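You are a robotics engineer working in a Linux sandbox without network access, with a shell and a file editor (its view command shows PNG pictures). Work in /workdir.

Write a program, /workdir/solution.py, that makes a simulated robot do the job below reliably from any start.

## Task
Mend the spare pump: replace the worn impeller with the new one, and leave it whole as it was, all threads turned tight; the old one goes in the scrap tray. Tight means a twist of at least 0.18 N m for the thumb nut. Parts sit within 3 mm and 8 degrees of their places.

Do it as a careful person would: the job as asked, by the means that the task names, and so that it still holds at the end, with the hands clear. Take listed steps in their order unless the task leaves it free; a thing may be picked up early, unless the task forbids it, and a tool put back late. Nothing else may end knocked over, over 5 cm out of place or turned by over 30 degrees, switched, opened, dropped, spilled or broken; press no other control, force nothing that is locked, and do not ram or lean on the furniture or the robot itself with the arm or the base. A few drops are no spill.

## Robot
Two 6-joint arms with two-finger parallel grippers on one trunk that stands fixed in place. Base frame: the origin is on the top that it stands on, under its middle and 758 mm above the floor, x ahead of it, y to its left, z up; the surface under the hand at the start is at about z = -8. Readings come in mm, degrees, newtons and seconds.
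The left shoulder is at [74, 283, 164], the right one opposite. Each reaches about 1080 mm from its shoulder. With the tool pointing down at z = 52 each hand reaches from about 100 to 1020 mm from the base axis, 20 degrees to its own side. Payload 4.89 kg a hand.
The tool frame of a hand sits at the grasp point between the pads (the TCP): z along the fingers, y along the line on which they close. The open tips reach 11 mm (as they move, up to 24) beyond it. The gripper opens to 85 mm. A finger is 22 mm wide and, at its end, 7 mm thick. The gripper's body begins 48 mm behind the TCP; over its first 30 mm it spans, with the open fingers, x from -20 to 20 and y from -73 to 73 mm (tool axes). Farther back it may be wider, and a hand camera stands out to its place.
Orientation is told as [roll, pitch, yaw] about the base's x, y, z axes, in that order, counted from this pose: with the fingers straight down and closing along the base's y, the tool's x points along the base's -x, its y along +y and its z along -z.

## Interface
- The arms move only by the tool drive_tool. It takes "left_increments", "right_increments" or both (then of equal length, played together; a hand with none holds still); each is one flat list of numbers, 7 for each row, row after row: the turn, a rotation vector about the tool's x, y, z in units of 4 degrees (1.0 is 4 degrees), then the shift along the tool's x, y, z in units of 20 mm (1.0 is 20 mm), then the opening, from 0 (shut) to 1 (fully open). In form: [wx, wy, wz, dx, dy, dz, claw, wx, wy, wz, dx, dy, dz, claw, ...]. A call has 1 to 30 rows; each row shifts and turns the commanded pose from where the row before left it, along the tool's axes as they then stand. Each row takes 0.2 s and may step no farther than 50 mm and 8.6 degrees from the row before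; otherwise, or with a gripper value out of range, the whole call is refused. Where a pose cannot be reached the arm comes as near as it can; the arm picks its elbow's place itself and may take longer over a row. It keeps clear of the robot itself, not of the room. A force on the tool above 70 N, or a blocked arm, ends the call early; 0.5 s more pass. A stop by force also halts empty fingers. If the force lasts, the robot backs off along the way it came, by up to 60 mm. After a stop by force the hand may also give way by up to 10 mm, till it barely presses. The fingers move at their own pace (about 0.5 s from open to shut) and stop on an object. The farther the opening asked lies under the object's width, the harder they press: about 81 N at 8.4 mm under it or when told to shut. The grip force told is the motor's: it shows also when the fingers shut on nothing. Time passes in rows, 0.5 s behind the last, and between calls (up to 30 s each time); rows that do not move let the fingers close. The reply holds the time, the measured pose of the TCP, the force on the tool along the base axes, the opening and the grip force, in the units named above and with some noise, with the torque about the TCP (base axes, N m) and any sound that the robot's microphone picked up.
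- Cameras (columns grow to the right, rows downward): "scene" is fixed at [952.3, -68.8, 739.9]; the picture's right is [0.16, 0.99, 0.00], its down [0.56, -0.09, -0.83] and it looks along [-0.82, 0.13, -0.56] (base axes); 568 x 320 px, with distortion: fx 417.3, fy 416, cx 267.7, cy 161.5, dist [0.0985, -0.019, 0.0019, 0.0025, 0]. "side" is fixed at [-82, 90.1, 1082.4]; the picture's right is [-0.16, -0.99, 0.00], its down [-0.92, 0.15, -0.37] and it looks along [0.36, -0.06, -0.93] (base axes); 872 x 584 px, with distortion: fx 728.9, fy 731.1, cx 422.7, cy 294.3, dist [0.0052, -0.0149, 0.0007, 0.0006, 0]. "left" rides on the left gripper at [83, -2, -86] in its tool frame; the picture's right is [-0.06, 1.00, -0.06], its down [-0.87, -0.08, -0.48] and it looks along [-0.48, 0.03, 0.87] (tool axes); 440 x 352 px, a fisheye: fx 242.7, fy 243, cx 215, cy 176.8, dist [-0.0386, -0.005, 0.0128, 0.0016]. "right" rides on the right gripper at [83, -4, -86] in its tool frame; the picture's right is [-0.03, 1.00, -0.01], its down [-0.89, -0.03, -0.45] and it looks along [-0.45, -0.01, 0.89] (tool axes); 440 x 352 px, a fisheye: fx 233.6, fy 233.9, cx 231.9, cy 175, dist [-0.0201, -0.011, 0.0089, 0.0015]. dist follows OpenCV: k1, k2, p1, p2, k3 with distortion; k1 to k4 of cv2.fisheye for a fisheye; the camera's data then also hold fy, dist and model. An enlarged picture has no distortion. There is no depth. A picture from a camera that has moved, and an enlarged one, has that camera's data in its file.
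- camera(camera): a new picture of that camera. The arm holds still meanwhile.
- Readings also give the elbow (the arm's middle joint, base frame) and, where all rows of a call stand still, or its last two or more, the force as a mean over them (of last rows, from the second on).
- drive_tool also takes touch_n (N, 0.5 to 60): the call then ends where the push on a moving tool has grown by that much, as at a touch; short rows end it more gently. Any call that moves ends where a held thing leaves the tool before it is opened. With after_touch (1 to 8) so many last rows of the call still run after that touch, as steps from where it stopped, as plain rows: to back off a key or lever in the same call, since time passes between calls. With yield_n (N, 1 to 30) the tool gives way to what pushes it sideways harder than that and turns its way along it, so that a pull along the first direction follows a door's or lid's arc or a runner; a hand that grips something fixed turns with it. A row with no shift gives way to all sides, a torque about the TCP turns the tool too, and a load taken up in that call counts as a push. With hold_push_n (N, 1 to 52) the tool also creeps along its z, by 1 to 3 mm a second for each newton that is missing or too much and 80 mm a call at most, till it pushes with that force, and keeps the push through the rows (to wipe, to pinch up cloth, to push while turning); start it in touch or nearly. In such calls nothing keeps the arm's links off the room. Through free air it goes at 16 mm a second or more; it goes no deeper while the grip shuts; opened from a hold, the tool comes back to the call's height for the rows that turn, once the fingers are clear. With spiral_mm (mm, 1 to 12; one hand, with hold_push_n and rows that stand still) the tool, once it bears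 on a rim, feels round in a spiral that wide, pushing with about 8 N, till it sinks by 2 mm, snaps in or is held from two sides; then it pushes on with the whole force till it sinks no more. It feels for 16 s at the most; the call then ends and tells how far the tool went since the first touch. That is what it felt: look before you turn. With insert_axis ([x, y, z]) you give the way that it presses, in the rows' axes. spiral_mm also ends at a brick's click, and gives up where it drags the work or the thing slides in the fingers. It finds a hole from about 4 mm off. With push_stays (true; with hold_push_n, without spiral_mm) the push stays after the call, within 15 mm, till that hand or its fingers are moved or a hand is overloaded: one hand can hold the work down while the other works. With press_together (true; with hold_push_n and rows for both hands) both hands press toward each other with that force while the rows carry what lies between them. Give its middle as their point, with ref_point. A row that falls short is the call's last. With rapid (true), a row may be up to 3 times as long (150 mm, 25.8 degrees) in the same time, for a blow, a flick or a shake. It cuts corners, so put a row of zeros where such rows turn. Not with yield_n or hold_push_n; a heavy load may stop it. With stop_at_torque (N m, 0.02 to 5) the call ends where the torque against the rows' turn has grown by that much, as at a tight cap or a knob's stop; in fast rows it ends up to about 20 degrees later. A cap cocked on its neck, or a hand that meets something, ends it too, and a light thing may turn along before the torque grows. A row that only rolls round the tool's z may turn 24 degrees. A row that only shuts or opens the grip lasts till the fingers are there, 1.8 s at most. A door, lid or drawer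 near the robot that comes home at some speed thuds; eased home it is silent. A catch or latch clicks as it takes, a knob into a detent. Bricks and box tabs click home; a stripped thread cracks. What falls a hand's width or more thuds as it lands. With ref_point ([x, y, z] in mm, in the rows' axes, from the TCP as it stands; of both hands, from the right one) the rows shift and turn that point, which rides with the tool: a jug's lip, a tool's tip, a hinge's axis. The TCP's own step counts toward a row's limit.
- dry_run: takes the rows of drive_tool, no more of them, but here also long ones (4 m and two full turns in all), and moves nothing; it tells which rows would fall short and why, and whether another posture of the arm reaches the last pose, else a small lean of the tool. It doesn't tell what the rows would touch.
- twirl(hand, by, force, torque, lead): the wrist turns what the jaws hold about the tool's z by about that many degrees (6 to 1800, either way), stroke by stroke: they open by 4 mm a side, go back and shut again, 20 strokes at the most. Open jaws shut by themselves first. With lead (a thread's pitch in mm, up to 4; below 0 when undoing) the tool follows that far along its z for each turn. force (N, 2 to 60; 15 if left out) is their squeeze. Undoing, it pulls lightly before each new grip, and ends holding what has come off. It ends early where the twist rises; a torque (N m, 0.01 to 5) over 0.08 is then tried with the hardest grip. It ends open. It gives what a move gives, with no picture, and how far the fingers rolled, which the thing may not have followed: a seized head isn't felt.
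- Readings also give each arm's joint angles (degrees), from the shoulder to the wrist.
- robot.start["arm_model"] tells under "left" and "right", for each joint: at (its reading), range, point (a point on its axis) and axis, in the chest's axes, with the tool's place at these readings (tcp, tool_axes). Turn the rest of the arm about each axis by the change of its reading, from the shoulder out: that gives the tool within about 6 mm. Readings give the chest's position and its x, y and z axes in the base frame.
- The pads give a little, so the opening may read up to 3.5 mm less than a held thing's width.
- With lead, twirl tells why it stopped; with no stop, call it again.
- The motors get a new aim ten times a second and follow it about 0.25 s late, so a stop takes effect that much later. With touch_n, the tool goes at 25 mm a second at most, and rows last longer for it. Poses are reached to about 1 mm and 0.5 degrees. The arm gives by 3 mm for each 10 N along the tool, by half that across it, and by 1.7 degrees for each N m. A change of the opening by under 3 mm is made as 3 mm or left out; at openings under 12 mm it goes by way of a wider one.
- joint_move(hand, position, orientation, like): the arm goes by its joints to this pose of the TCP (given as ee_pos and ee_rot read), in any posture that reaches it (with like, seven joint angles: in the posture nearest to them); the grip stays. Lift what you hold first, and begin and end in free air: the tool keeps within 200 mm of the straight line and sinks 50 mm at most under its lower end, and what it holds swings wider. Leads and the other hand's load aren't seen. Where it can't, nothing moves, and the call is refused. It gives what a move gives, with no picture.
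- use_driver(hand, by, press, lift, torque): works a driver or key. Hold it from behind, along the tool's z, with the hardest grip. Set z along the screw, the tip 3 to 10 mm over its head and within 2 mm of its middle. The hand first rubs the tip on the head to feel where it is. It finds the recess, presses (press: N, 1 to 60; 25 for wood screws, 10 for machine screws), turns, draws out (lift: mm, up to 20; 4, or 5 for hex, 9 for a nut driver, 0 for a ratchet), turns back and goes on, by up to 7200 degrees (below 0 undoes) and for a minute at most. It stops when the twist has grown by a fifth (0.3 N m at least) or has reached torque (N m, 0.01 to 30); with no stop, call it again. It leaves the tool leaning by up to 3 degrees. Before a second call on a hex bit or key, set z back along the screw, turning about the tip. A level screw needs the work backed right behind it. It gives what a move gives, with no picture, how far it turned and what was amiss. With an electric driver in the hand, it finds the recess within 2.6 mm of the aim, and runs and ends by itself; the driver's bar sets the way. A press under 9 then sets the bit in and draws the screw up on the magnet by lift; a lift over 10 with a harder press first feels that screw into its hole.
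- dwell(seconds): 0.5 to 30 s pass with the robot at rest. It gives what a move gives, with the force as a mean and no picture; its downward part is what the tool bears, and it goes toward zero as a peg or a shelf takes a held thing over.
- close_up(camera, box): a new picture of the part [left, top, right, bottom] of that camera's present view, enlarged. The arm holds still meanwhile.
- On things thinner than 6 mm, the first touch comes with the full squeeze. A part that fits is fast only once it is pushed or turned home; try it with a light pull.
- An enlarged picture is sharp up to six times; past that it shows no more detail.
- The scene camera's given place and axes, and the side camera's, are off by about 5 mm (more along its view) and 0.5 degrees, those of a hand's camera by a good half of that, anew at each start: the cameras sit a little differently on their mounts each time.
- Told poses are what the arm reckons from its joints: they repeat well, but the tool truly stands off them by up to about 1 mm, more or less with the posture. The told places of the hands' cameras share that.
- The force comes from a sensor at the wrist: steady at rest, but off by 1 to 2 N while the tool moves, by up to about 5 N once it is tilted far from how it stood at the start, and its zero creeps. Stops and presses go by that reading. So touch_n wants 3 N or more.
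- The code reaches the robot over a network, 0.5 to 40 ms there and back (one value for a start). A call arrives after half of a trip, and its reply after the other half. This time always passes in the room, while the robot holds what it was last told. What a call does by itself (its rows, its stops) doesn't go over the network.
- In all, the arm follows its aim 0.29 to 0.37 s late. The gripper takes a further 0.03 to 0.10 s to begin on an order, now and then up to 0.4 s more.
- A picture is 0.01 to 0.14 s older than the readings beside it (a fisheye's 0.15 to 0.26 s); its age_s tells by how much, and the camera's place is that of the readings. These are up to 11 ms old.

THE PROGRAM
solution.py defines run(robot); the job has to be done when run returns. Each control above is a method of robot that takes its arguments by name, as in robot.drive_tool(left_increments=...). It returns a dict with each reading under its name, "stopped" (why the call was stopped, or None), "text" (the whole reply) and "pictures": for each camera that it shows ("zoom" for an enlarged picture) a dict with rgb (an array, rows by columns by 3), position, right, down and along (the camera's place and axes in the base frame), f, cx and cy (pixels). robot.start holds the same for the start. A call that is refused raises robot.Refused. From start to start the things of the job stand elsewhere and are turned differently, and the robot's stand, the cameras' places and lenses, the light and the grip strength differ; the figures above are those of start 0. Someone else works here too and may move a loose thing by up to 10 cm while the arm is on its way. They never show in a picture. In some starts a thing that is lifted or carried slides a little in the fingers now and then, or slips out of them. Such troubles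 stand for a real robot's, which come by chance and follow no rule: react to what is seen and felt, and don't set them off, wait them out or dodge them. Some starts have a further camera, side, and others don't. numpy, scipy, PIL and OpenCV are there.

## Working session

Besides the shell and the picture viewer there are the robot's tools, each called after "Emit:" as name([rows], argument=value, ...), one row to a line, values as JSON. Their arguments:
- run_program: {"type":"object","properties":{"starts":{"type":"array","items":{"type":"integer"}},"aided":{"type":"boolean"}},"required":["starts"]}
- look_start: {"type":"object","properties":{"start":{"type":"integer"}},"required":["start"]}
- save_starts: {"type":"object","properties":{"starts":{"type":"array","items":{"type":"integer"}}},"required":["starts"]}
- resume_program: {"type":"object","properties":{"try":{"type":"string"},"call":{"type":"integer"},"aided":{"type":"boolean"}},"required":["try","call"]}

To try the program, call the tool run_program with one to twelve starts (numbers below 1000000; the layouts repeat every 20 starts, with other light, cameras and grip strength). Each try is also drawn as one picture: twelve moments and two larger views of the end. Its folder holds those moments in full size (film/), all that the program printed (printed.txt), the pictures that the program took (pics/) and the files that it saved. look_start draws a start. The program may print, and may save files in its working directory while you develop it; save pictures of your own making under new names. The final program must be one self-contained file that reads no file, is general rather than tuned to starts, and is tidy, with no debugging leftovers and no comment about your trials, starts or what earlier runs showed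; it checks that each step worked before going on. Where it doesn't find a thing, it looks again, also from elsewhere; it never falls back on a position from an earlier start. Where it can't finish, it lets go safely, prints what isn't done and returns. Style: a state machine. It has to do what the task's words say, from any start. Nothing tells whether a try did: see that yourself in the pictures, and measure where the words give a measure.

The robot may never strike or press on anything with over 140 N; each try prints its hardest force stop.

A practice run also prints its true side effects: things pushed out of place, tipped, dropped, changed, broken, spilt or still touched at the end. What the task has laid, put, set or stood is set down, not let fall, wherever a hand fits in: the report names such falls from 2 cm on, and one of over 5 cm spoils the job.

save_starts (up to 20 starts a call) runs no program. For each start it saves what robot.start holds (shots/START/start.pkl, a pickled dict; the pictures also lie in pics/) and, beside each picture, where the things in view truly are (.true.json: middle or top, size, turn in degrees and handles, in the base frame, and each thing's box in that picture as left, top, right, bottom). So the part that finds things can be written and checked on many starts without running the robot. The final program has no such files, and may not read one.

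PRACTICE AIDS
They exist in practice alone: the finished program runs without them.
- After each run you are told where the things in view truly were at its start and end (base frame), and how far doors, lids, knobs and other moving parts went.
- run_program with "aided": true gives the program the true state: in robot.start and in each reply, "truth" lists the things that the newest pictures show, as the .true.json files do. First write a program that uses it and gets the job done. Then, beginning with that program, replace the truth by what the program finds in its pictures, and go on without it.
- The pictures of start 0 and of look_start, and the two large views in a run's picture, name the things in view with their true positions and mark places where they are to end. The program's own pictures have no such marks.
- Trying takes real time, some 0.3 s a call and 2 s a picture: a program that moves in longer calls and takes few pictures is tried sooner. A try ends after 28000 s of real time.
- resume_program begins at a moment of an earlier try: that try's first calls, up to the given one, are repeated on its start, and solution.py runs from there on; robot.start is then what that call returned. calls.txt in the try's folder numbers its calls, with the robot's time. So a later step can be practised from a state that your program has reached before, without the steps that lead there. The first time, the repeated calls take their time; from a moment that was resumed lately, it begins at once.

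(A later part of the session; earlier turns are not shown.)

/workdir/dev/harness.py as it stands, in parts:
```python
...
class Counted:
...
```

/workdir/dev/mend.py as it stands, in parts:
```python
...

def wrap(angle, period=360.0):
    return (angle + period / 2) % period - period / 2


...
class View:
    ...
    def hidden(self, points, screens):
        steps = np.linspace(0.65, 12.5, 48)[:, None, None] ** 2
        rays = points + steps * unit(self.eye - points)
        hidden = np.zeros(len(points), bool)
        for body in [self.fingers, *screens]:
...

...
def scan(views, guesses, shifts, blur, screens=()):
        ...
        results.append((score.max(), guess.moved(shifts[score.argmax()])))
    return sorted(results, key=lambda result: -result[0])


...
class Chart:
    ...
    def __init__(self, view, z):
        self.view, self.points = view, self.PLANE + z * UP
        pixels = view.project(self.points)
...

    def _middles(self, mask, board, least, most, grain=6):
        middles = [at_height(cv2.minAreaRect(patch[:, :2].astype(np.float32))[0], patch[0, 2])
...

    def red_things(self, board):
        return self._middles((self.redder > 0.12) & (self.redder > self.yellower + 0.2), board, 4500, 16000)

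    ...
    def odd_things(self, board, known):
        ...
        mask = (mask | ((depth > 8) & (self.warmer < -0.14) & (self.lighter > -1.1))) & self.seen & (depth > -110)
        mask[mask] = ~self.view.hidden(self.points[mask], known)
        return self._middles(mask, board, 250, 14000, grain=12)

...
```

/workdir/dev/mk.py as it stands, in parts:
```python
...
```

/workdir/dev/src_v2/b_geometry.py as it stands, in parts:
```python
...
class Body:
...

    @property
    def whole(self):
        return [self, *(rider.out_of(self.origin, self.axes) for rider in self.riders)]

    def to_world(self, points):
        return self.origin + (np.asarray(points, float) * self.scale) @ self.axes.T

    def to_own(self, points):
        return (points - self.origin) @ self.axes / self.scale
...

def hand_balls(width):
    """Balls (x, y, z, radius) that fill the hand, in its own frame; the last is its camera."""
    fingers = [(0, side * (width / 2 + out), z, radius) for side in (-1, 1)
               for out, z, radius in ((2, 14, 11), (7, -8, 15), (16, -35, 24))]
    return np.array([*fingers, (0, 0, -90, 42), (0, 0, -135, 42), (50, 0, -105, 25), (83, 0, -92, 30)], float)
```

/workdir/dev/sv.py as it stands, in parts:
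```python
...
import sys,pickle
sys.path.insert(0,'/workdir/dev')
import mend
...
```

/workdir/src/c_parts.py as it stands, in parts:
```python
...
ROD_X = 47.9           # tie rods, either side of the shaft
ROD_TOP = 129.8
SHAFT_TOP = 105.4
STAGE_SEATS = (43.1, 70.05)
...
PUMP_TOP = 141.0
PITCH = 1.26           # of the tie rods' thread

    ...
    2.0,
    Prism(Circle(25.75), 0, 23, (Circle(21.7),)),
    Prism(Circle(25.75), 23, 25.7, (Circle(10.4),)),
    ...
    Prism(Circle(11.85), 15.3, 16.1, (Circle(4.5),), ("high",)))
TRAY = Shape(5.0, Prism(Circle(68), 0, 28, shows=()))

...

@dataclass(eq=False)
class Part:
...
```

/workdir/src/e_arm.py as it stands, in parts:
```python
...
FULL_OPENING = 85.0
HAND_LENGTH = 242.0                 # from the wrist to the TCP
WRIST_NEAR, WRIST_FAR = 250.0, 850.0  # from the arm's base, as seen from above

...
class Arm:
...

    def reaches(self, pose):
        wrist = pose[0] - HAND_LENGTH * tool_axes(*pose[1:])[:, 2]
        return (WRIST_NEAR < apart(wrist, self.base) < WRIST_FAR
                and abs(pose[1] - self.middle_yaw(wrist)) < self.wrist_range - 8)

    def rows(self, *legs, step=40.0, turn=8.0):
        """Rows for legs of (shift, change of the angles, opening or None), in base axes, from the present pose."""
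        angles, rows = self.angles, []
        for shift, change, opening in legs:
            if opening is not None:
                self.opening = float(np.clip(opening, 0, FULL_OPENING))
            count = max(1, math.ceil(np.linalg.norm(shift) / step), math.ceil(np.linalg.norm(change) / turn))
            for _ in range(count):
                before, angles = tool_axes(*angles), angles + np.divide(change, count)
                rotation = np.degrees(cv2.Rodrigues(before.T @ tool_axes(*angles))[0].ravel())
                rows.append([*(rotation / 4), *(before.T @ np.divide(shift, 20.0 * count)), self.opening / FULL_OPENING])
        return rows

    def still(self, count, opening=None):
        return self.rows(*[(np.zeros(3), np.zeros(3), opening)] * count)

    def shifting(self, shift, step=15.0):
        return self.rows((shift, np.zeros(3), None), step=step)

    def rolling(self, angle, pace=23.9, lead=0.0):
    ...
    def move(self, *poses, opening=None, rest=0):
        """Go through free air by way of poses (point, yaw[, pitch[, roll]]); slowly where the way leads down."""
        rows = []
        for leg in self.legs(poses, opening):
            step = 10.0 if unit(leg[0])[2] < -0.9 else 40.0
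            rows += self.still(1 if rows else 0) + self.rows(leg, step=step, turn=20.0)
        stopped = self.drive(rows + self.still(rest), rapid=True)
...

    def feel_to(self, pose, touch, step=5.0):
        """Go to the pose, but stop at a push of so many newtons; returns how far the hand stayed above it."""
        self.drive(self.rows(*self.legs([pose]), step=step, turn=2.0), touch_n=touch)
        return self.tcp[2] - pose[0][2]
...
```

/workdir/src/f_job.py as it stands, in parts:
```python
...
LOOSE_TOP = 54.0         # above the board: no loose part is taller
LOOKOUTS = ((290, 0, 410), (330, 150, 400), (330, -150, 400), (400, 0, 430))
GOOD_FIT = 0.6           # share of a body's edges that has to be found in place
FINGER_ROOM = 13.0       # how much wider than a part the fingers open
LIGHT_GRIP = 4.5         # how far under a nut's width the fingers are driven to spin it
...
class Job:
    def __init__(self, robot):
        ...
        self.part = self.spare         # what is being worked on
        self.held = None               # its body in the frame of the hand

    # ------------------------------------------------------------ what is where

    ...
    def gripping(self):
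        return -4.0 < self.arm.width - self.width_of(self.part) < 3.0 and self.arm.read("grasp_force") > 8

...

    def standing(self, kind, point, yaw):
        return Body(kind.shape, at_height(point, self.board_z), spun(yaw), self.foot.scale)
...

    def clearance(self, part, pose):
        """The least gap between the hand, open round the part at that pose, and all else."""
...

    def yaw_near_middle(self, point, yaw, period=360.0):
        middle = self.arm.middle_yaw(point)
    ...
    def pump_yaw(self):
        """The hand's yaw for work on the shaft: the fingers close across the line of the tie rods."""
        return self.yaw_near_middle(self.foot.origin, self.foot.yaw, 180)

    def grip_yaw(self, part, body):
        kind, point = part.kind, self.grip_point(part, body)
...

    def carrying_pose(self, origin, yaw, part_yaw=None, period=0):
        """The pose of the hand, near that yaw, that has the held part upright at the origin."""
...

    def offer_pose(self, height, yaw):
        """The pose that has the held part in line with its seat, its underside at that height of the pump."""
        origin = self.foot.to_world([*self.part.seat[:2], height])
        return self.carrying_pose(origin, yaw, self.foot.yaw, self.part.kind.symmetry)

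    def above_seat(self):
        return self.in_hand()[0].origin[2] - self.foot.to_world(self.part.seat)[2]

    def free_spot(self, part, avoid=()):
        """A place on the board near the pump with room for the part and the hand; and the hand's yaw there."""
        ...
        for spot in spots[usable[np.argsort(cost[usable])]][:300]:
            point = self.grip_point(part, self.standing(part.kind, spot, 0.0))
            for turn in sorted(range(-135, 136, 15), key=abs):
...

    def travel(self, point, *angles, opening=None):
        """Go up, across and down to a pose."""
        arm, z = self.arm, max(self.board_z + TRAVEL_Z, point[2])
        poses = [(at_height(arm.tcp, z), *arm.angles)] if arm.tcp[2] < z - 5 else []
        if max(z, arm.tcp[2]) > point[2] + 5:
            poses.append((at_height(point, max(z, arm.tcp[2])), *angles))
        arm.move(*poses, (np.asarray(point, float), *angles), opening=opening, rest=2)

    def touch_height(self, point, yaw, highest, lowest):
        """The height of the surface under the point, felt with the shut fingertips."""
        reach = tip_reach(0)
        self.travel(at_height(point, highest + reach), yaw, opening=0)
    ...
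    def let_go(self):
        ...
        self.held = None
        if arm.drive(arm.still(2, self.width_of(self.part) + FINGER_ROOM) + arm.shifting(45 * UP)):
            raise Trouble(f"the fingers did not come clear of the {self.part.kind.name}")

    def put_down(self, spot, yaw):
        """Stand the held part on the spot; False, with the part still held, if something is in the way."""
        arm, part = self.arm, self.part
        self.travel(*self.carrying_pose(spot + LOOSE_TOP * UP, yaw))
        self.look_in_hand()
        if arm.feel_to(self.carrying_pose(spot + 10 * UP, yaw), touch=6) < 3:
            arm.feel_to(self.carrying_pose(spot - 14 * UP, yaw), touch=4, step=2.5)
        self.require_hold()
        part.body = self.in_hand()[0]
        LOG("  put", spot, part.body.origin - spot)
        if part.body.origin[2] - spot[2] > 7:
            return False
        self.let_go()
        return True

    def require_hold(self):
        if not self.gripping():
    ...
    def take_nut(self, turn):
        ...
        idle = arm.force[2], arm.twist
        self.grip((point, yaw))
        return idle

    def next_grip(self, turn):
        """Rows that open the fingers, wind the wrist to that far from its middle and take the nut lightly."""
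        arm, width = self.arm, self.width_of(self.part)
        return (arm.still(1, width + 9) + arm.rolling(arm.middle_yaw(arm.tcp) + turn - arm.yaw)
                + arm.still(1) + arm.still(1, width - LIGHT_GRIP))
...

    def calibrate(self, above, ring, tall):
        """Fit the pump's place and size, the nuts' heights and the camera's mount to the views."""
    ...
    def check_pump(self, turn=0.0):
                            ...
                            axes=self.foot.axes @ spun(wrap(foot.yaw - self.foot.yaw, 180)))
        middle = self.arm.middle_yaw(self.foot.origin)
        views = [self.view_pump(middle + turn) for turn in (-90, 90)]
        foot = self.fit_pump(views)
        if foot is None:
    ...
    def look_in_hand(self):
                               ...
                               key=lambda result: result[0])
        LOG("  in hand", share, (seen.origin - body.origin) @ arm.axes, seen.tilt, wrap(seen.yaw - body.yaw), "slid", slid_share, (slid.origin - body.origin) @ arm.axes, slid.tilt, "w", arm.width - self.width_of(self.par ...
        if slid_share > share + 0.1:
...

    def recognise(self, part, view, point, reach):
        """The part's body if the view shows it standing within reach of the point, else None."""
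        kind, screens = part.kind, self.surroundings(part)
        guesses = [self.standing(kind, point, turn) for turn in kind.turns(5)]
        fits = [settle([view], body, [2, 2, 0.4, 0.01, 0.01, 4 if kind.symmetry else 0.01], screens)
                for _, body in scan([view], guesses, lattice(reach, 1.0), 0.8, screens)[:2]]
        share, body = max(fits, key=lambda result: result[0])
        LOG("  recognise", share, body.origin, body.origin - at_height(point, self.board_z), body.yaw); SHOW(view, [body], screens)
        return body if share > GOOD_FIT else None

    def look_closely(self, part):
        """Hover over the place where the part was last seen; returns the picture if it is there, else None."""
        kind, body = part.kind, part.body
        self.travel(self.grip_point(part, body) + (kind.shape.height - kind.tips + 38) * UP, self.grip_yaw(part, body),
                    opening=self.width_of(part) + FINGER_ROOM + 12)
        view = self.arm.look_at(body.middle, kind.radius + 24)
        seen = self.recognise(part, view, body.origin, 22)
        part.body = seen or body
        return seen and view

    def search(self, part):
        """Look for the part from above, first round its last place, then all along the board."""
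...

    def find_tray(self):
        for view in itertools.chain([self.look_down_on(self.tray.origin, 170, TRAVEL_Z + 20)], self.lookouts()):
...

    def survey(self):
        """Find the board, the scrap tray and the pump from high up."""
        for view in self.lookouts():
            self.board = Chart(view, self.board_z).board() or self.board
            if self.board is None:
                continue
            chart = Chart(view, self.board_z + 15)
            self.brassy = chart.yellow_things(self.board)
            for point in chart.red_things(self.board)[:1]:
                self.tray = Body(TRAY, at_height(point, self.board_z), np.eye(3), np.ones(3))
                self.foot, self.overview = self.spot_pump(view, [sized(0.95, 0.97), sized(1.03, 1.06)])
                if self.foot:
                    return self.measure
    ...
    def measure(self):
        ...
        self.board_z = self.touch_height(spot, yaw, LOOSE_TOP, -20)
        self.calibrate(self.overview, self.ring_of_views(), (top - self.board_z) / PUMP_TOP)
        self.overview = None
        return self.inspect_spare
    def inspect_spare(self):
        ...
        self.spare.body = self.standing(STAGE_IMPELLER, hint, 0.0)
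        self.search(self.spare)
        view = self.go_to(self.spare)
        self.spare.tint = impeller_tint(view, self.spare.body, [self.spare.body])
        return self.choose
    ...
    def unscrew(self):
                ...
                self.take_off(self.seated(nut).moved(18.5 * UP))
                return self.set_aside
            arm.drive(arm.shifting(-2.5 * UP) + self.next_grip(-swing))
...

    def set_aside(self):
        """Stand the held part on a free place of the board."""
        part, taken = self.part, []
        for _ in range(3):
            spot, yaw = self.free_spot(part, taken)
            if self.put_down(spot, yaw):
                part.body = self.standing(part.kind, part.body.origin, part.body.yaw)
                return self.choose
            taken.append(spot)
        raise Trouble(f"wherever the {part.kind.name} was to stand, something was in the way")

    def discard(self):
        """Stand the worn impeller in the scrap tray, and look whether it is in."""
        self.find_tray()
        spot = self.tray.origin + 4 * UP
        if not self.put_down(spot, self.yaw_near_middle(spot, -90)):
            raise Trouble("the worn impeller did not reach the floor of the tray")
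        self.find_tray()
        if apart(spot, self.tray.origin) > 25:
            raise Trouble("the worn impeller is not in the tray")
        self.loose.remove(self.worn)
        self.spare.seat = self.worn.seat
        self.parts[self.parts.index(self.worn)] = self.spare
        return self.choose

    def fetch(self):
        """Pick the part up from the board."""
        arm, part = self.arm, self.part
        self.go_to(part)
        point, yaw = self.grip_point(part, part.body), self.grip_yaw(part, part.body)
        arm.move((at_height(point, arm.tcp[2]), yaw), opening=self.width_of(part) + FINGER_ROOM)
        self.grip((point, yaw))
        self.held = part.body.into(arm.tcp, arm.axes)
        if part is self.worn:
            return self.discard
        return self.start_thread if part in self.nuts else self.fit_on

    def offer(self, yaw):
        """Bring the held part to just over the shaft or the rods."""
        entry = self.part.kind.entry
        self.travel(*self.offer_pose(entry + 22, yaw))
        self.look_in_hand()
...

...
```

```bash
cd /workdir && cat > /tmp/e.py <<'E'
import sys; sys.path.insert(0,'/workdir/dev')
from ed import *
# ---- geometry
s=open('/workdir/src/b_geometry.py').read()
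a=s.index('def hand_balls')
s=s[:a]+'''def hand_balls(width):
    """Balls (x, y, z, radius) that fill the hand and its camera, in its own frame."""
    fingers = [(0, side * (width * spread + out), z, radius) for side in (-1, 1) for spread, out, z, radius in
               ((0.5, 2, 14, 11), (0.5, 7, -8, 15), (0.5, 16, -35, 24), (0.05, 46, -64, 24))]
    return np.array([*fingers, (0, 0, -90, 42), (0, 0, -135, 42), (50, 0, -105, 25), (83, 0, -92, 30)], float)


'''
open('/workdir/src/b_geometry.py','w').write(s)
sub('b_geometry','''    @property
    def yaw(self):
        return bearing(self.axes[:, 0])
''','''    @property
    def lowest(self):
        return self.to_world(self.shape.rims[:, 0])[:, 2].min()

    @property
    def yaw(self):
        return bearing(self.axes[:, 0])
''')
# ---- parts
s=open('/workdir/src/c_parts.py').read()
a=s.index('TRAY = Shape'); b=s.index('@dataclass(eq=False)')
s=s[:a]+'''TRAY = Shape(5.0, Prism(rectangle(50, 50), 0, 27, (rectangle(42, 42),), ()))


@dataclass
class Kind:
    """How one kind of part is handled."""
    name: str
    shape: Shape
    radius: float      # of the room that it needs
    width: float       # where the pads take it when it stands upright
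    tips: float        # height of the fingertips above its underside then
    girth: float       # its width for a leaning hand, which takes it by the waist
    waist: float
    entry: float       # height on the pump at which its underside begins to thread on
    play: float        # how many degrees it may be twisted to and fro there
    rests: tuple = ()  # tilts at which it can lie once it has toppled
    symmetry: int = 0  # the turn after which it looks and fits the same; 0 if it is round
    facing: int = 0    # the hand's yaw, from the part's, that lays the pads on its flats


THUMB_NUT = Kind("thumb nut", NUT, radius=13, width=24.7, tips=5.0, girth=24.7, waist=10.0,
                 entry=ROD_TOP, play=4.0, rests=(45, 90, 180))
PUMP_HEAD = Kind("pump head", HEAD, radius=67, width=53.0, tips=9.5, girth=53.0, waist=16.0,
                 entry=ROD_TOP - 11.5, play=0.5, symmetry=180)
STAGE_BOWL = Kind("stage bowl", BOWL, radius=26, width=51.5, tips=12.0, girth=51.5, waist=14.0,
                  entry=SHAFT_TOP, play=2.0, rests=(90, 180))
STAGE_IMPELLER = Kind("impeller", IMPELLER, radius=20, width=17.0, tips=17.2, girth=39.4, waist=9.5,
                      entry=SHAFT_TOP, play=4.0, rests=(56, 90, 135, 180), symmetry=60, facing=30)


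'''+s[b:]
open('/workdir/src/c_parts.py','w').write(s)
sub('c_parts','''PITCH = 1.26 ''','''TRAY_FLOOR = 4.0
BOARD_THICKNESS = 8.0
PITCH = 1.26 ''')
# ---- vision
sub('d_vision','''        steps = np.linspace(0.65, 12.5, 48)[:, None, None] ** 2
        rays = points + steps * unit(self.eye - points)
''','''        sight = self.eye - points
        rays = points + 0.4 * unit(sight) + 0.85 * np.linspace(0, 1, 60)[:, None, None] ** 1.8 * sight
''')
method('d_vision2','_middles','''
    def _boxes(self, mask, board, least, most, grain=6):
        """Middle and yaw of each patch of that size on or by the board."""
        boxes = [cv2.minAreaRect(patch[:, :2].astype(np.float32))
                 for patch in self.patches(mask, grain) if least < len(patch) * self.CELL ** 2 < most]
        return [(at_height(middle, self.z), yaw) for middle, _, yaw in boxes if board.depth(np.array(middle)) > -100]

    def _middles(self, *arguments):
        return [middle for middle, _ in self._boxes(*arguments)]
''')
sub('d_vision2','self.view, self.points = view, self.PLANE + z * UP','self.view, self.z, self.points = view, z, self.PLANE + z * UP')
sub('d_vision2','''    def red_things(self, board):
        return self._middles(''','''    def red_boxes(self, board):
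        return self._boxes(''')
sub('d_vision2','''        mask[mask] = ~self.view.hidden(self.points[mask], known)
        return self._middles(mask, board, 250, 14000, grain=12)''','''        covered = np.zeros(mask.shape, np.uint8)
        covered[mask] = self.view.hidden(self.points[mask], known)
        return self._middles(mask & (cv2.dilate(covered, np.ones((5, 5), np.uint8)) == 0), board, 200, 14000, 12)''')
# ---- arm
method('e_arm','reaches','''
    def reaches(self, pose):
        axes = tool_axes(*pose[1:])
        wrist, lean = pose[0] - HAND_LENGTH * axes[:, 2], np.linalg.norm(axes[:2, 2])
        return (WRIST_NEAR < apart(wrist, self.base) < WRIST_FAR - 45 * lean
                and abs(pose[1] - self.middle_yaw(wrist)) < self.wrist_range - 8 - 20 * lean)

    def unwound(self, point, yaw, pitch=0.0):
        """The pose, with its yaw changed by whole turns to lie in the wrist's range."""
        middle = self.middle_yaw(point - HAND_LENGTH * tool_axes(yaw, pitch)[:, 2])
        return point, middle + wrap(yaw - middle), pitch

    def balls(self, pose, width):
        """Balls (x, y, z, radius) that fill the hand at that pose, and the wrist if the hand leans."""
        axes, own = tool_axes(*pose[1:]), hand_balls(width)
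        balls = np.c_[pose[0] + own[:, :3] @ axes.T, own[:, 3]]
        if axes[2, 2] < -0.99:
            return balls
        wrist = pose[0] - HAND_LENGTH * axes[:, 2]
        across = heading(self.middle_yaw(wrist) + 90)
        joint = wrist + WRIST_LINK * unit(np.cross(across, axes[:, 2]))
        return np.vstack([balls, [*(wrist + 55 * axes[:, 2]), 45], [*wrist, 55], [*joint, 55],
                          [*(joint + self.sign * self.wrist_offset * across), 55]])
''')
sub('e_arm','''HAND_LENGTH = 242.0                 # from the wrist to the TCP
''','''HAND_LENGTH = 242.0                   # from the wrist's middle to the TCP
WRIST_LINK = 100.0                    # from there to the joint before it
''')
# ---- job
sub('f_job','''        self.held = None               # its body in the frame of the hand
''','''        self.held = None               # its body in the frame of the hand
        self.jaws = 0.0                # its width between the pads
''')
sub('f_job','return -4.0 < self.arm.width - self.width_of(self.part) < 3.0','return -4.0 < self.arm.width - self.jaws < 3.5')
method('f_job','standing','''
    def floor_at(self, point):
        if apart(point, self.tray.origin) < 48:
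            return self.board_z + TRAY_FLOOR
        return self.board_z - (BOARD_THICKNESS if self.board.depth(point[:2]) < -8 else 0)

    def resting(self, kind, point, yaw, tilt=0.0):
        """A body of that kind with its middle over the point, on whatever is under it."""
        body = Body(kind.shape, np.zeros(3), spun(yaw) @ turned([0, tilt, 0]), self.foot.scale)
        return body.moved(at_height(point - body.middle, self.floor_at(point) - body.lowest))
''')
sub('f_job','self.standing(','self.resting(',0)
method('f_job','clearance','''
    def clearances(self, part, poses, width):
        """For each pose the least gap between all but the part and the hand, open round that width, on its way down."""
        balls = np.array([self.arm.balls(pose, width + FINGER_ROOM) for pose in poses])
        way = balls[..., :3] + np.multiply.outer((0, 20, 40, 60), UP)[:, None, None]
        gaps = [body.shape.distance(body.to_own(way)).min(0) for body in self.surroundings(part)]
        unknown = np.maximum(self.board.depth(balls[..., :2]) + FREE_MARGIN, balls[..., 2] - self.board_z - CLUTTER_TOP)
        return np.minimum(np.min(gaps, 0) - balls[..., 3], 10 + (unknown - balls[..., 3]) / 2).min(1)
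''')
sub('f_job','''LOOKOUTS = ''','''CLUTTER_TOP = 250.0      # above the board: nothing that stands near it is taller
FREE_MARGIN = 75.0       # round the board
LOOKOUTS = ''')
method('f_job','yaw_near_middle','''
    def waist_pose(self, part, body, yaw, pitch):
        """The pose that has the leaning hand's fingertips just past the part's waist, and off the floor."""
        along, waist = tool_axes(yaw, pitch)[:, 2], body.on_axis(part.kind.waist)
        tips = waist + 0.2 * part.kind.girth * along
        tips[2] = max(tips[2], body.lowest + 1.5 + 11 * np.linalg.norm(along[:2]))
        return self.arm.unwound(tips - tip_reach(part.kind.girth) * along, yaw, pitch)
''')
sub('f_job','''        return self.yaw_near_middle(self.foot.origin, self.foot.yaw, 180)
''','''        middle = self.arm.middle_yaw(self.foot.origin)
        return middle + wrap(self.foot.yaw - middle, 180)
''')
method('f_job','grip_yaw','''
    def grasp(self, part):
        """The pose and width for taking a loose part. The hand leans for one that has toppled or is hard to get at."""
        arm, kind, body = self.arm, part.kind, part.body
        if 20 < body.tilt < 160:
            yaws = [bearing(body.axes[:, 2]) + turn for turn in (0, 180)]
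        else:
            yaws = [body.yaw + kind.facing + turn for turn in range(0, 360, kind.symmetry or 15)]
        if body.tilt < 20:
            plans = [([arm.unwound(self.grip_point(part, body), yaw) for yaw in yaws], kind.width)]
            plans += [([self.waist_pose(part, body, yaw, pitch) for yaw in yaws], kind.girth) for pitch in (15, 30, 45)]
        else:
            plans = [([self.waist_pose(part, body, yaw, pitch) for yaw in yaws
                       if pitch * (heading(yaw) @ body.axes[:, 2]) > -5], kind.girth) for pitch in (*LEANS, -20, 30, -10, 0)]
        found = []
        for poses, width in plans:
            poses = list(filter(arm.reaches, poses))
            if poses:
                gaps = np.minimum(self.clearances(part, poses, width), 22)
                gaps -= [0.01 * abs(pose[1] - self.pump_yaw()) for pose in poses]
                found.append((gaps.max(), poses[gaps.argmax()], width * self.foot.scale[0]))
                if gaps.max() > 2:
                    break
        if not found:
            raise Trouble(f"the {kind.name} is out of reach")
        return max(found, key=lambda plan: plan[0])[1:]

    def righting_pitch(self):
        """The pitch of the hand that stands the held part as nearly upright as the hand can."""
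        return max(np.arange(LEANS[0], LEANS[1] + 1.0), key=lambda pitch: tool_axes(0, pitch)[2] @ self.held.axes[:, 2])
''')
sub('f_job','''FINGER_ROOM = ''','''LEANS = (-33, 49)        # how far the hand can pitch close to the board, with its camera below and above
FINGER_ROOM = ''')
method('f_job','carrying_pose','''
    def setting_pose(self, spot, yaw):
        """The pose that has the held part, righted, with its lowest point at the spot's height and its middle over it."""
        pitch = self.righting_pitch()
        body = self.held.out_of(np.zeros(3), tool_axes(yaw, pitch))
        return spot - at_height(body.middle, body.lowest), yaw, pitch
''')
method('f_job','offer_pose','''
    def offer_pose(self, height, yaw):
        """The pose, near that yaw, that has the held part in line with its seat and at that height of the pump."""
        axes, period = tool_axes(yaw), self.part.kind.symmetry
        axes = turned(np.degrees(np.cross(axes @ self.held.axes[:, 2], UP))) @ axes
        if period:
            axes = spun(wrap(self.foot.yaw - bearing(axes @ self.held.axes[:, 0]), period)) @ axes
        return (self.foot.to_world([*self.part.seat[:2], height]) - axes @ self.held.origin, *tool_angles(axes, yaw))
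''')
method('f_job','free_spot','''
    def free_spot(self, part, avoid, pitch=0.0):
        """A place on the board near the pump with room for the part and the hand; and the hand's yaw there."""
        arm, kind = self.arm, part.kind
        spots = at_height(self.foot.origin, self.board_z) + lattice(440, 10 if abs(pitch) < 8 else 25)
        room = np.min([body.shape.distance(body.to_own(spots + 5 * UP)) for body in self.surroundings(part)]
                      + [np.linalg.norm((spots - point)[:, :2], axis=1) - 45 for point in (*avoid, self.tray.origin)], 0)
        room, edge = room - kind.radius, self.board.depth(spots[:, :2]) - kind.radius
        near, far = (np.linalg.norm((spots - either.base)[:, :2], axis=1) for either in (arm, self.other_arm))
        cost = (np.linalg.norm(spots - self.foot.origin, axis=1) + np.maximum(340 - near, 0)
                + 10 * np.maximum(48 - room, 0) + 10 * np.maximum(22 - edge, 0) + 2 * np.maximum(60 - edge, 0))
        usable, found = np.flatnonzero((room > 12) & (edge > 0) & (near > WRIST_NEAR + 20) & (far > 200)), []
        for spot in spots[usable[np.argsort(cost[usable])]][:200]:
            body = self.resting(kind, spot, 0.0)
            poses = [self.waist_pose(part, body, arm.middle_yaw(spot) + turn, pitch)
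                     for turn in sorted(range(-165, 181, 15), key=abs)]
            poses = list(filter(arm.reaches, poses))
            for gap, pose in zip(self.clearances(part, poses, kind.girth) if poses else (), poses):
                if gap > 18:
                    return spot, pose[1]
                found += [(gap, spot, pose[1])] if gap > 0 else []
        if not found:
            raise Trouble(f"the board has no room for the {kind.name}")
        return max(found, key=lambda place: place[0])[1:]
''')
method('f_job','grip','''
    def grip(self, pose, width):
        """From above it, take the part."""
        arm, name, self.jaws = self.arm, self.part.kind.name, width
        if arm.feel_to(pose, touch=8) > 3:
            raise Trouble(f"the fingers met something on their way to the {name}")
        arm.set_opening(0, rest=2)
        LOG("  grip", arm.tcp - pose[0], arm.force, arm.width - width, arm.read("grasp_force"))
        if not self.gripping():
            raise Trouble(f"the fingers did not close on the {name}")
''')
sub('f_job','arm.still(2, self.width_of(self.part) + FINGER_ROOM)','arm.still(2, self.jaws + FINGER_ROOM)')
method('f_job','put_down','''
    def put_down(self, spot, yaw):
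        """Set the held part on the spot; False, with the part still held, if something is in the way."""
        arm, part = self.arm, self.part
        self.travel(*self.setting_pose(spot + LOOSE_TOP * UP, yaw))
        self.look_in_hand()
        if arm.feel_to(self.setting_pose(spot + 10 * UP, yaw), touch=6) < 3:
            arm.feel_to(self.setting_pose(spot - 14 * UP, yaw), touch=4, step=2.5)
        self.require_hold()
        part.body = self.in_hand()[0]
        LOG("  put", spot, part.body.lowest - spot[2], part.body.tilt, arm.angles)
        if part.body.lowest - spot[2] > 7:
            return False
        self.let_go()
        return True
''')
sub('f_job','''        self.grip((point, yaw))
        return idle''','''        self.grip((point, yaw), self.width_of(nut))
        return idle''')
sub('f_job','''        self.grip((point, yaw))
        self.take_off(body)''','''        self.grip((point, yaw), self.width_of(part))
        self.take_off(body)''')
sub('f_job','''        arm, width = self.arm, self.width_of(self.part)
        return (arm.still(1, width + 9)''','''        arm, width = self.arm, self.jaws
        return (arm.still(1, width + 9)''')
sub('f_job','arm.width - self.width_of(self.part))','arm.width - self.jaws)')
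method('f_job','calibrate','''
    def calibrate(self, above, ring, height):
        """Fit to the views the camera's mount, the pump's place and size, the nuts' heights and how the head is cocked."""
        rough = [assembled(Body(FOOT, at_height(self.foot.origin, self.board_z), spun(self.foot.yaw + turn),
                                sized(wide, height / PUMP_TOP)), self.stack)
                 for turn in (-3, 0, 3) for wide in np.arange(0.88, 1.13, 0.04)]
        seen = [scan([view.mount(np.zeros(6))], rough, lattice(16, 1.5), 1.5)[0][1] for view in ring]
        origin, wide = np.mean([body.origin for body in seen], 0), np.mean([body.scale[0] for body in seen])
        yaw = bearing(sum(body.axes[:, 0] for body in seen))
        lens = np.mean([(origin - body.origin) @ view.axes for view, body in zip(ring, seen)], 0)

        def build(numbers):
            self.arm.mount_error = np.r_[lens, 0, 0, 0] + numbers[:6]
            for view in (above, *ring):
                view.mount(self.arm.mount_error)
            self.nuts[0].slack, self.nuts[1].slack = 1 + numbers[6:8]
            rock = math.radians(numbers[15])
            foot = Body(FOOT, origin + [*numbers[8:10], 0], turned(numbers[10:13]) @ spun(yaw),
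                        sized(wide + numbers[13], (height - (BOWL_RADIUS + 11) * abs(rock)) / PUMP_TOP + numbers[14]))
            *below, head, first_nut, second_nut = assembled(foot, self.stack).whole
            head = head.moved(foot.axes @ [HEAD.height / 2 * rock, 0, BOWL_RADIUS * abs(rock)], numbers[15] * foot.axes[:, 1])
            return [*below, head, first_nut, second_nut]

        spread = [2.5, 2.5, 5, 0.4, 0.4, 0.4, 1.5, 1.5, 2, 2, 0.2, 0.2, 2, 0.04, 0.002, 1.5]
        numbers, share = fit([above, *ring], build, spread, (4, 2.5, 1.6, 1.0, 0.6))
        self.foot = build(numbers)[0]
        LOG("calib", share, self.foot.origin, self.foot.yaw, self.foot.tilt, self.foot.scale[1:] * 100, self.arm.mount_error, 1 + numbers[6:8], numbers[15], height); [SHOW(view, build(numbers)) for view in (above, *ring)]
        if share < 0.7:
            raise Trouble("the views of the pump do not agree")
''')
sub('f_job','(top - self.board_z) / PUMP_TOP)\n        self.overview','top - self.board_z)\n        self.overview')
sub('c_parts','Circle(25.75)','Circle(BOWL_RADIUS)',0)
sub('c_parts','ROD_TOP = 129.8\n','BOWL_RADIUS = 25.75\nROD_TOP = 129.8\n')
method('f_job','recognise','''
    def recognise(self, part, view, point, reach):
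        """The part's body if the view shows it, upright or toppled, within reach of the point; else None."""
        kind, screens, fits = part.kind, self.surroundings(part), []
        for tilt in (0, *kind.rests):
            yaws = range(0, 360, 15) if tilt % 180 else range(0, kind.symmetry or 1, 5)
            guesses = [self.resting(kind, point, yaw, tilt) for yaw in yaws]
            spread = [2, 2, 0.6, 2, 2, 6] if tilt % 180 else [2, 2, 0.4, 0.01, 0.01, 4 if kind.symmetry else 0.01]
            fits += [settle([view], guess, spread, screens)
                     for _, guess in scan([view], guesses, lattice(reach, 1.0), 0.8, screens)[:2]]
        share, body = max(fits, key=lambda result: result[0])
        LOG("  recognise", share, body.middle, body.yaw, body.tilt, [(round(b.tilt), round(100 * s)) for s, b in fits]); SHOW(view, [body], screens)
        return body if share > GOOD_FIT else None
''')
method('f_job','look_closely','''
    def look_closely(self, part):
        """Hover over the place where the part was last seen; returns the picture if it is there, else None."""
        kind, body = part.kind, part.body
        (point, *angles), width = self.grasp(part)
        self.travel(point + (kind.shape.height - kind.tips + 38) * UP, *angles, opening=width + FINGER_ROOM + 12)
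        view = self.arm.look_at(body.middle, kind.radius + 24)
        seen = self.recognise(part, view, body.middle, 22)
        part.body = seen or body
        return seen and view
''')
method('f_job','find_tray','''
    def spot_tray(self, view):
        for point, yaw in Chart(view, self.board_z + 20).red_boxes(self.board)[:1]:
            self.tray = Body(TRAY, at_height(point, self.board_z), spun(yaw), np.ones(3))
            LOG("  tray", point, yaw); SHOW(view, [])
            return True
        return False

    def find_tray(self):
        views = itertools.chain([self.look_down_on(self.tray.origin, 170, TRAVEL_Z + 20)], self.lookouts())
        if not any(map(self.spot_tray, views)):
            raise Trouble("the scrap tray is not to be found")
''')
method('f_job','survey','''
    def survey(self):
        """Find the board, the scrap tray and the pump from high up."""
        for view in self.lookouts():
            self.board = Chart(view, self.board_z).board() or self.board
            if self.board and self.spot_tray(view):
                self.brassy = Chart(view, self.board_z + 15).yellow_things(self.board)
                self.foot, self.overview = self.spot_pump(view, [sized(0.95, 0.97), sized(1.03, 1.06)])
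                if self.foot:
                    return self.measure
        raise Trouble("the board, the pump or the scrap tray is not to be seen")
''')
method('f_job','set_aside','''
    def set_aside(self):
        """Set the held part on a free place of the board, as nearly upright as the hand can."""
        part, taken = self.part, []
        for _ in range(3):
            spot, yaw = self.free_spot(part, taken, self.righting_pitch())
            if self.put_down(spot, yaw):
                if part.body.tilt > 20:
                    self.search(part)
                return self.choose
            taken.append(spot)
        raise Trouble(f"wherever the {part.kind.name} was to stand, something was in the way")
''')
method('f_job','discard','''
    def discard(self):
        """Stand the worn impeller in the scrap tray, and look whether it is in."""
        self.find_tray()
        spot = self.tray.origin + TRAY_FLOOR * UP
        poses = [self.setting_pose(spot, self.arm.middle_yaw(spot) + turn) for turn in sorted(range(-150, 151, 15), key=abs)]
        yaw = poses[np.minimum(self.clearances(self.worn, poses, self.jaws), 14).argmax()][1]
        if not self.put_down(spot, yaw):
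            raise Trouble("the worn impeller did not reach the floor of the tray")
        self.find_tray(); self.recognise(self.worn, self.arm.look_at(spot, 55), spot, 24)
        if apart(spot, self.tray.origin) > 25:
            raise Trouble("the worn impeller is not in the tray")
        self.loose.remove(self.worn)
        self.spare.seat = self.worn.seat
        self.parts[self.parts.index(self.worn)] = self.spare
        return self.choose
''')
method('f_job','fetch','''
    def fetch(self):
        """Pick the part up from the board. One that takes a leaning hand is first stood up where there is room."""
        arm, part = self.arm, self.part
        self.go_to(part)
        (point, yaw, pitch), width = self.grasp(part)
        near = abs(yaw - arm.yaw) < 20 and abs(pitch - arm.angles[1]) < 5
        if near:
            arm.move((at_height(point, arm.tcp[2]), yaw, pitch), opening=width + FINGER_ROOM)
        else:
            self.travel(at_height(point, arm.tcp[2]), yaw, pitch, opening=width + FINGER_ROOM)
        self.grip((point, yaw, pitch), width)
        self.held = part.body.into(arm.tcp, arm.axes)
        if pitch or part.body.tilt > 20:
            part.setbacks += 1
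            return self.set_aside
        if part is self.worn:
            return self.discard
        return self.start_thread if part in self.nuts else self.fit_on
''')
sub('f_job','''        self.look_in_hand()
        self.arm.move(self.offer_pose''','''        self.look_in_hand()
        if np.linalg.norm(self.held.origin[:2]) > 3 or self.held.tilt < 176:
            raise Trouble(f"the {self.part.kind.name} has slid in the fingers")
        self.arm.move(self.offer_pose''')
E
python3 /tmp/e.py && python3 dev/mk.py - && python3 - <<'E'
import sys,time; sys.path.insert(0,'/workdir/dev')
from sv import *
mend.LOG=lambda *a: print(*[f'{x:.2f}' if isinstance(x,float) else x for x in a]); mend.SHOW=lambda *a:None
for run,lo,hi in (('023_start1',84,96),('018_start4',230,300),('023_start3',130,230),('023_start5',78,78)):
    S=sorted(pickle.load(open(f'/workdir/runs/{run}/states.pkl','rb')))
    for n,st,v,b,s in load(run):
        if lo<=n<=hi and st in('fetch','find_lost') and len(b)==1 and (run!='023_start1' or n in(84,90,96)):
            j=state(run,max(k for k in S if k<n)); p=j.part
            for q in {*j.parts,*j.loose}: q.kind=[k for k in(THUMB_NUT,PUMP_HEAD,STAGE_BOWL,STAGE_IMPELLER) if k.name==q.kind.name][0]
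            t=time.time(); print(run[-6:],n,p.kind.name[-4:],end=''); j.recognise(p,v,b[0].middle,22)
print(time.time()-t)
E
```

```text
start1 84  nut  recognise 0.62 [341.47 117.03  18.8 ] -134.19 90.05 [(0, 21), (45, 22), (46, 22), (90, 62), (92, 61), (180, 21)]
start1 90  nut  recognise 0.63 [341.09 117.44  18.82] -133.15 90.69 [(0, 28), (45, 17), (45, 19), (91, 63), (91, 33), (180, 34)]
start1 96  nut  recognise 0.72 [342.23 118.02  18.76] -134.60 90.02 [(0, 27), (46, 28), (45, 31), (90, 72), (90, 30), (180, 29)]
start4 233  nut  recognise 0.85 [352.65 172.62  14.75] -0.00 0.00 [(0, 85), (47, 48), (45, 36), (90, 23), (90, 34), (180, 34)]
start4 245  nut  recognise 0.57 [317.29  -8.43  18.97] -101.60 90.33 [(0, 30), (45, 19), (45, 23), (90, 31), (90, 57), (180, 13)]
start4 248  nut  recognise 0.76 [386.98 169.02  14.64] -0.00 0.00 [(0, 76), (45, 41), (45, 36), (91, 27), (91, 21), (180, 74)]
start4 250  nut  recognise 0.82 [387.61 169.09  14.65] 180.00 180.00 [(0, 64), (45, 50), (45, 55), (92, 21), (90, 30), (180, 82)]
start3 147 ller  recognise 0.81 [306.95 235.61  13.7 ] 52.98 0.00 [(0, 80), (0, 81), (56, 35), (55, 31), (91, 36), (90, 28), (135, 39), (135, 33), (180, 37), (180, 36)]
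start3 163 bowl  recognise 0.90 [321.03 -83.44  16.95] -0.00 0.00 [(0, 90), (89, 28), (91, 35), (180, 47)]
start3 179 ller  recognise 0.79 [ 181.02 -113.57   13.79] 26.19 0.00 [(0, 69), (0, 79), (56, 36), (55, 32), (89, 26), (90, 30), (135, 37), (136, 37), (180, 41), (180, 41)]
start3 194 bowl  recognise 0.87 [ 311.12 -152.96   16.87] -0.00 0.00 [(0, 87), (90, 29), (90, 31), (180, 45)]
start3 209 head  recognise 0.93 [231.18 166.57  22.25] 149.47 0.00 [(0, 93), (0, 38)]
start3 227  nut  recognise 0.81 [ 251.27 -105.29    8.9 ] -0.00 0.00 [(0, 81), (47, 53), (47, 62), (90, 42), (90, 46), (180, 53)]
start5 78  nut  recognise 0.81 [321.34 195.61   8.88] 0.00 0.00 [(0, 81), (45, 23), (46, 32), (92, 27), (90, 17), (180, 65)]
1.5801877975463867
```

```bash
cd /workdir && cat > dev/rec.py <<'E'
"""rec.py size RUN call...   re-run recognise on saved views"""
import sys,time; sys.path.insert(0,'/workdir/dev')
from sv import *
ims=[]; size=int(sys.argv[1])
mend.LOG=lambda *a: print(*[f'{x:.2f}' if isinstance(x,float) else x for x in a])
def show(v,b,s=()):
    im=draw(v,b,s,size*2); c=(v.project(b[0].middle)*size*2/v.rgb.shape[1]).astype(int); c=np.clip(c,size//2,size*2-size//2)
    ims.append(im[c[1]-size//2:c[1]+size//2,c[0]-size//2:c[0]+size//2])
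mend.SHOW=show
for a in sys.argv[2:]:
    if 'start' in a: run=a; V=load(a); S=sorted(pickle.load(open(f'/workdir/runs/{run}/states.pkl','rb'))); continue
    for n,st,v,b,s in V:
        if n==int(a) and len(b)==1:
            j=state(run,max(k for k in S if k<n)); p=j.part
            for q in {*j.parts,*j.loose}: q.kind=[k for k in(THUMB_NUT,PUMP_HEAD,STAGE_BOWL,STAGE_IMPELLER) if k.name==q.kind.name][0]
            print(run[-6:],n,p.kind.name[-4:],end=''); j.recognise(p,v,b[0].middle,22)
sheet('/workdir/pics/v.png',ims,min(len(ims),1400//size))
E
python3 dev/rec.py 280 023_start1 84 96 018_start4 245 248 250 >/dev/null
```

```text
(no output)
```

View /workdir/pics/v.png

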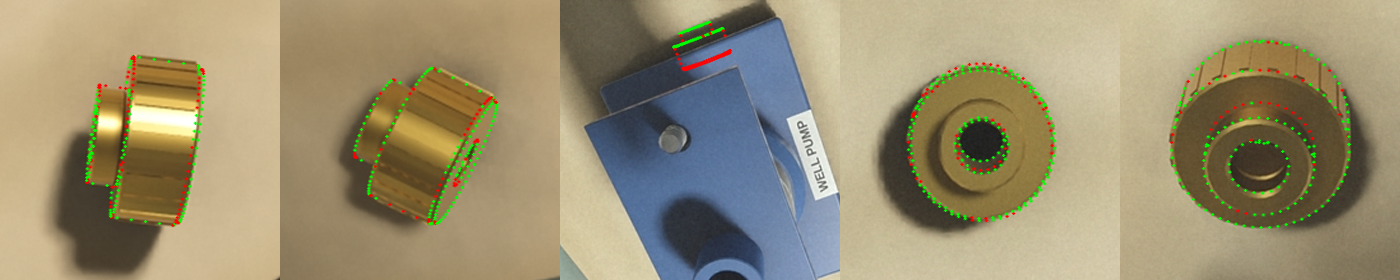

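```bash
cd /workdir && cat > /tmp/e.py <<'E'
import sys; sys.path.insert(0,'/workdir/dev')
from ed import *
sub('b_geometry','''    fingers = [(0, side * (width * spread + out), z, radius) for side in (-1, 1) for spread, out, z, radius in
               ((0.5, 2, 14, 11), (0.5, 7, -8, 15), (0.5, 16, -35, 24), (0.05, 46, -64, 24))]
''','''    half, tip = width / 2, tip_reach(width) - 4
    finger = ((-6, half + 3, tip, 6), (6, half + 3, tip, 6), (0, half + 1, tip - 13, 11), (0, half + 7, -10, 15),
              (0, half + 16, -35, 24), (0, half / 10 + 46, -64, 24))
    fingers = [(x, side * y, z, radius) for x, y, z, radius in finger for side in (-1, 1)]
''')
sub('e_arm','''            step = 10.0 if unit(leg[0])[2] < -0.9 else 40.0
            rows += self.still(1 if rows else 0) + self.rows(leg, step=step, turn=20.0)''','''            rows += self.still(1 if rows else 0) + self.rows(leg, step=40.0, turn=20.0)''')
sub('e_arm','; slowly where the way leads down.','.')
sub('e_arm','def feel_to(self, pose, touch, step=5.0):','def feel_to(self, pose, touch, step=5.0, rest=0):')
sub('e_arm','step=step, turn=2.0), touch_n=touch)','step=step, turn=2.0) + self.still(rest), touch_n=touch)')
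method('f_job','travel','''
    def travel(self, point, *angles, opening=None):
        """Go up and across, then feel the way down to a pose."""
        arm, safe = self.arm, max(self.board_z + TRAVEL_Z, point[2])
        poses = [(at_height(arm.tcp, safe), *arm.angles)] if arm.tcp[2] < safe - 5 else []
        poses += [(at_height(point, arm.tcp[2]), *angles)] if arm.tcp[2] > safe + 5 else []
        low = point[2] < safe - 25
        arm.move(*poses, (at_height(point, safe if low else point[2]), *angles), opening=opening, rest=2)
        if low and arm.feel_to((point, *angles), touch=12, step=10.0, rest=1) > 4:
            raise Trouble(f"the hand was stopped on its way down: {arm.reply['stopped']}")
''')
method('f_job','recognise','''
    def recognise(self, part, view, point):
        """The best match for the part near the point, upright or toppled: the share of its edges found, and its body."""
        kind, screens, fits = part.kind, self.surroundings(part), []
        for tilt in (0, *kind.rests):
            yaws = range(0, 360, 15) if tilt % 180 else range(0, kind.symmetry or 1, 5)
            guesses = [self.resting(kind, point, yaw, tilt) for yaw in yaws]
            spread = [2, 2, 1.0, 2, 2, 6] if tilt % 180 else [2, 2, 0.4, 0.01, 0.01, 4 if kind.symmetry else 0.01]
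            for _, guess in scan([view], guesses, lattice(23, 1.0), 0.8, screens)[:2]:
                share, body = settle([view], guess, spread, screens)
                fits.append((share * (1 - 0.6 * view.hidden(body.to_world(body.shape.rims[::4, 0]), screens).mean()), body))
        share, body = max(fits, key=first)
        LOG("  recognise", share, body.middle, body.yaw, body.tilt, [(round(b.tilt), round(100 * s)) for s, b in fits if s > share - .2 > .3]); SHOW(view, [body], screens)
        return share, body
''')
sub('f_job','key=lambda result: result[0]','key=first',0)
sub('f_job','key=lambda plan: plan[0]','key=first',0)
sub('f_job','key=lambda place: place[0]','key=first',0)
sub('d_vision','key=lambda result: -result[0])','key=first, reverse=True)')
sub('b_geometry','def wrap(','def first(items):\n    return items[0]\n\n\ndef wrap(')
method('f_job','look_closely','''
    def look_closely(self, part):
        """Hover over the place where the part was last seen; returns the picture if it is there, else None."""
        kind, body = part.kind, part.body
        (point, *angles), width = self.grasp(part)
        self.travel(point + (kind.shape.height - kind.tips + 38) * UP, *angles, opening=width + FINGER_ROOM + 12)
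        view = self.arm.look_at(body.middle, kind.radius + 24)
        share, seen = self.recognise(part, view, body.middle)
        if share < (GOOD_FIT if seen.tilt < 20 else FAIR_FIT):
            return None
        part.body = seen
        return view
''')
method('f_job','search','''
    def sightings(self, part):
        """Bodies that look like the part from above, first round its last place, then all along the board."""
        last, corners = part.body.middle, self.board.corners
        ends = max(((corners[k] + corners[k + 1], corners[k - 1] + corners[k - 2]) for k in (0, 1)), key=lambda pair: apart(*pair))
        stations = [(ends[0] * share + ends[1] * (1 - share)) / 2 for share in (0.2, 0.5, 0.8)]
        for station in [last, *sorted(stations, key=lambda station: apart(station, last))]:
            view = self.look_down_on(at_height(station, self.board_z), 210, TRAVEL_Z + 30)
            points = Chart(view, self.board_z + 10).odd_things(self.board, self.surroundings(part))
            LOG("  search", station, np.round(points)[:, :2].astype(int).tolist() if points else None); SHOW(view, self.surroundings(part))
            points.sort(key=lambda point: apart(point, last) - 3 * min(self.board.depth(point[:2]), 0))
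            matches = []
            for point in points[:4]:
                matches.append(self.recognise(part, self.arm.look_at(point, part.kind.radius + 30), point))
                if matches[-1][0] > GOOD_FIT + 0.15:
                    break
            yield from (body for share, body in sorted(matches, key=first, reverse=True) if share > FAIR_FIT - 0.05)

    def search(self, part):
        """Find a part that is not where it was and hover over it; returns the picture of it."""
        last = part.body
        for part.body in self.sightings(part):
            view = self.look_closely(part)
            if view:
                return view
        part.body = last
        raise Trouble(f"the {part.kind.name} is not to be found")
''')
method('f_job','go_to','')
sub('f_job','''        self.search(self.spare)
        view = self.go_to(self.spare)
''','''        view = self.search(self.spare)
''')
sub('f_job','''        self.go_to(part)
''','''        if not self.look_closely(part):
            self.search(part)
''')
sub('f_job','''                if part.body.tilt > 20:
                    self.search(part)
                return self.choose
''','''                return self.choose
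''')
sub('f_job','55), spot, 24)','55), spot)')
sub('f_job','''LEANS = (''','''FAIR_FIT = 0.5           # the same for a toppled part, whose flanks shine
LEANS = (''')
E
python3 /tmp/e.py && cat > dev/p_flip.py <<'E'
# topple a part on purpose (by telling the routine that it lies), then let the routine stand it up
_choose=Job.choose
def tell(self,tag):
    T=self.arm.robot.camera(camera='left')['truth']; b=self.part.body
    t=min((t for t in T if 'centre' in t),key=lambda t:apart(t['centre'],b.middle)); LOG('TRUE',tag,t['name'],t['centre'],t['tilt'],b.middle,b.tilt)
def topple(self):
    arm,part=self.arm,self.part
    self.look_closely(part) or self.search(part)
    real=part.body
    if real.tilt<20: yaws=range(0,360,15)
    else: yaws=[bearing(real.axes[:,2])]
    poses=[self.waist_pose(part,real,y,-33) for y in yaws]+([] if real.tilt<20 else [self.waist_pose(part,real,yaws[0]+180,49)])
    poses=list(filter(arm.reaches,poses)); w=part.kind.girth*self.foot.scale[0]
    g=self.clearances(part,poses,w) if poses else np.array([-99]); LOG('topple gap',g.max())
    if g.max()<0: return self.choose
    pose=poses[g.argmax()]
    self.travel(pose[0]+50*UP,*pose[1:],opening=w+13); self.grip(pose,w); self.held=real.into(arm.tcp,arm.axes)
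    keep=Job.righting_pitch; Job.righting_pitch=lambda s:16-pose[2]
    try: self.set_aside()
    finally: Job.righting_pitch=keep
    tell(self,'toppled')
    return self.choose
Job.topple=topple
def choose(self):
    p=self.part
    if p in self.loose and p.kind is not PUMP_HEAD and p.body is not None:
        if not hasattr(p,'todo'): p.todo=2 if (p is self.nuts[0] or (p.kind is not THUMB_NUT and self.foot.scale[0]>1)) else 1; p.n=0
        if p.todo: p.todo-=1; return self.topple
        if p.n<4:
            p.n+=1
            self.look_closely(p) or self.search(p); tell(self,'seen')
            if p.body.tilt>20: return self.fetch
            p.n=9
        if p.kind is STAGE_BOWL: return self.retreat
    return _choose(self)
Job.choose=choose
E
python3 dev/mk.py dev/p_flip.py
```

```text
(no output)
```

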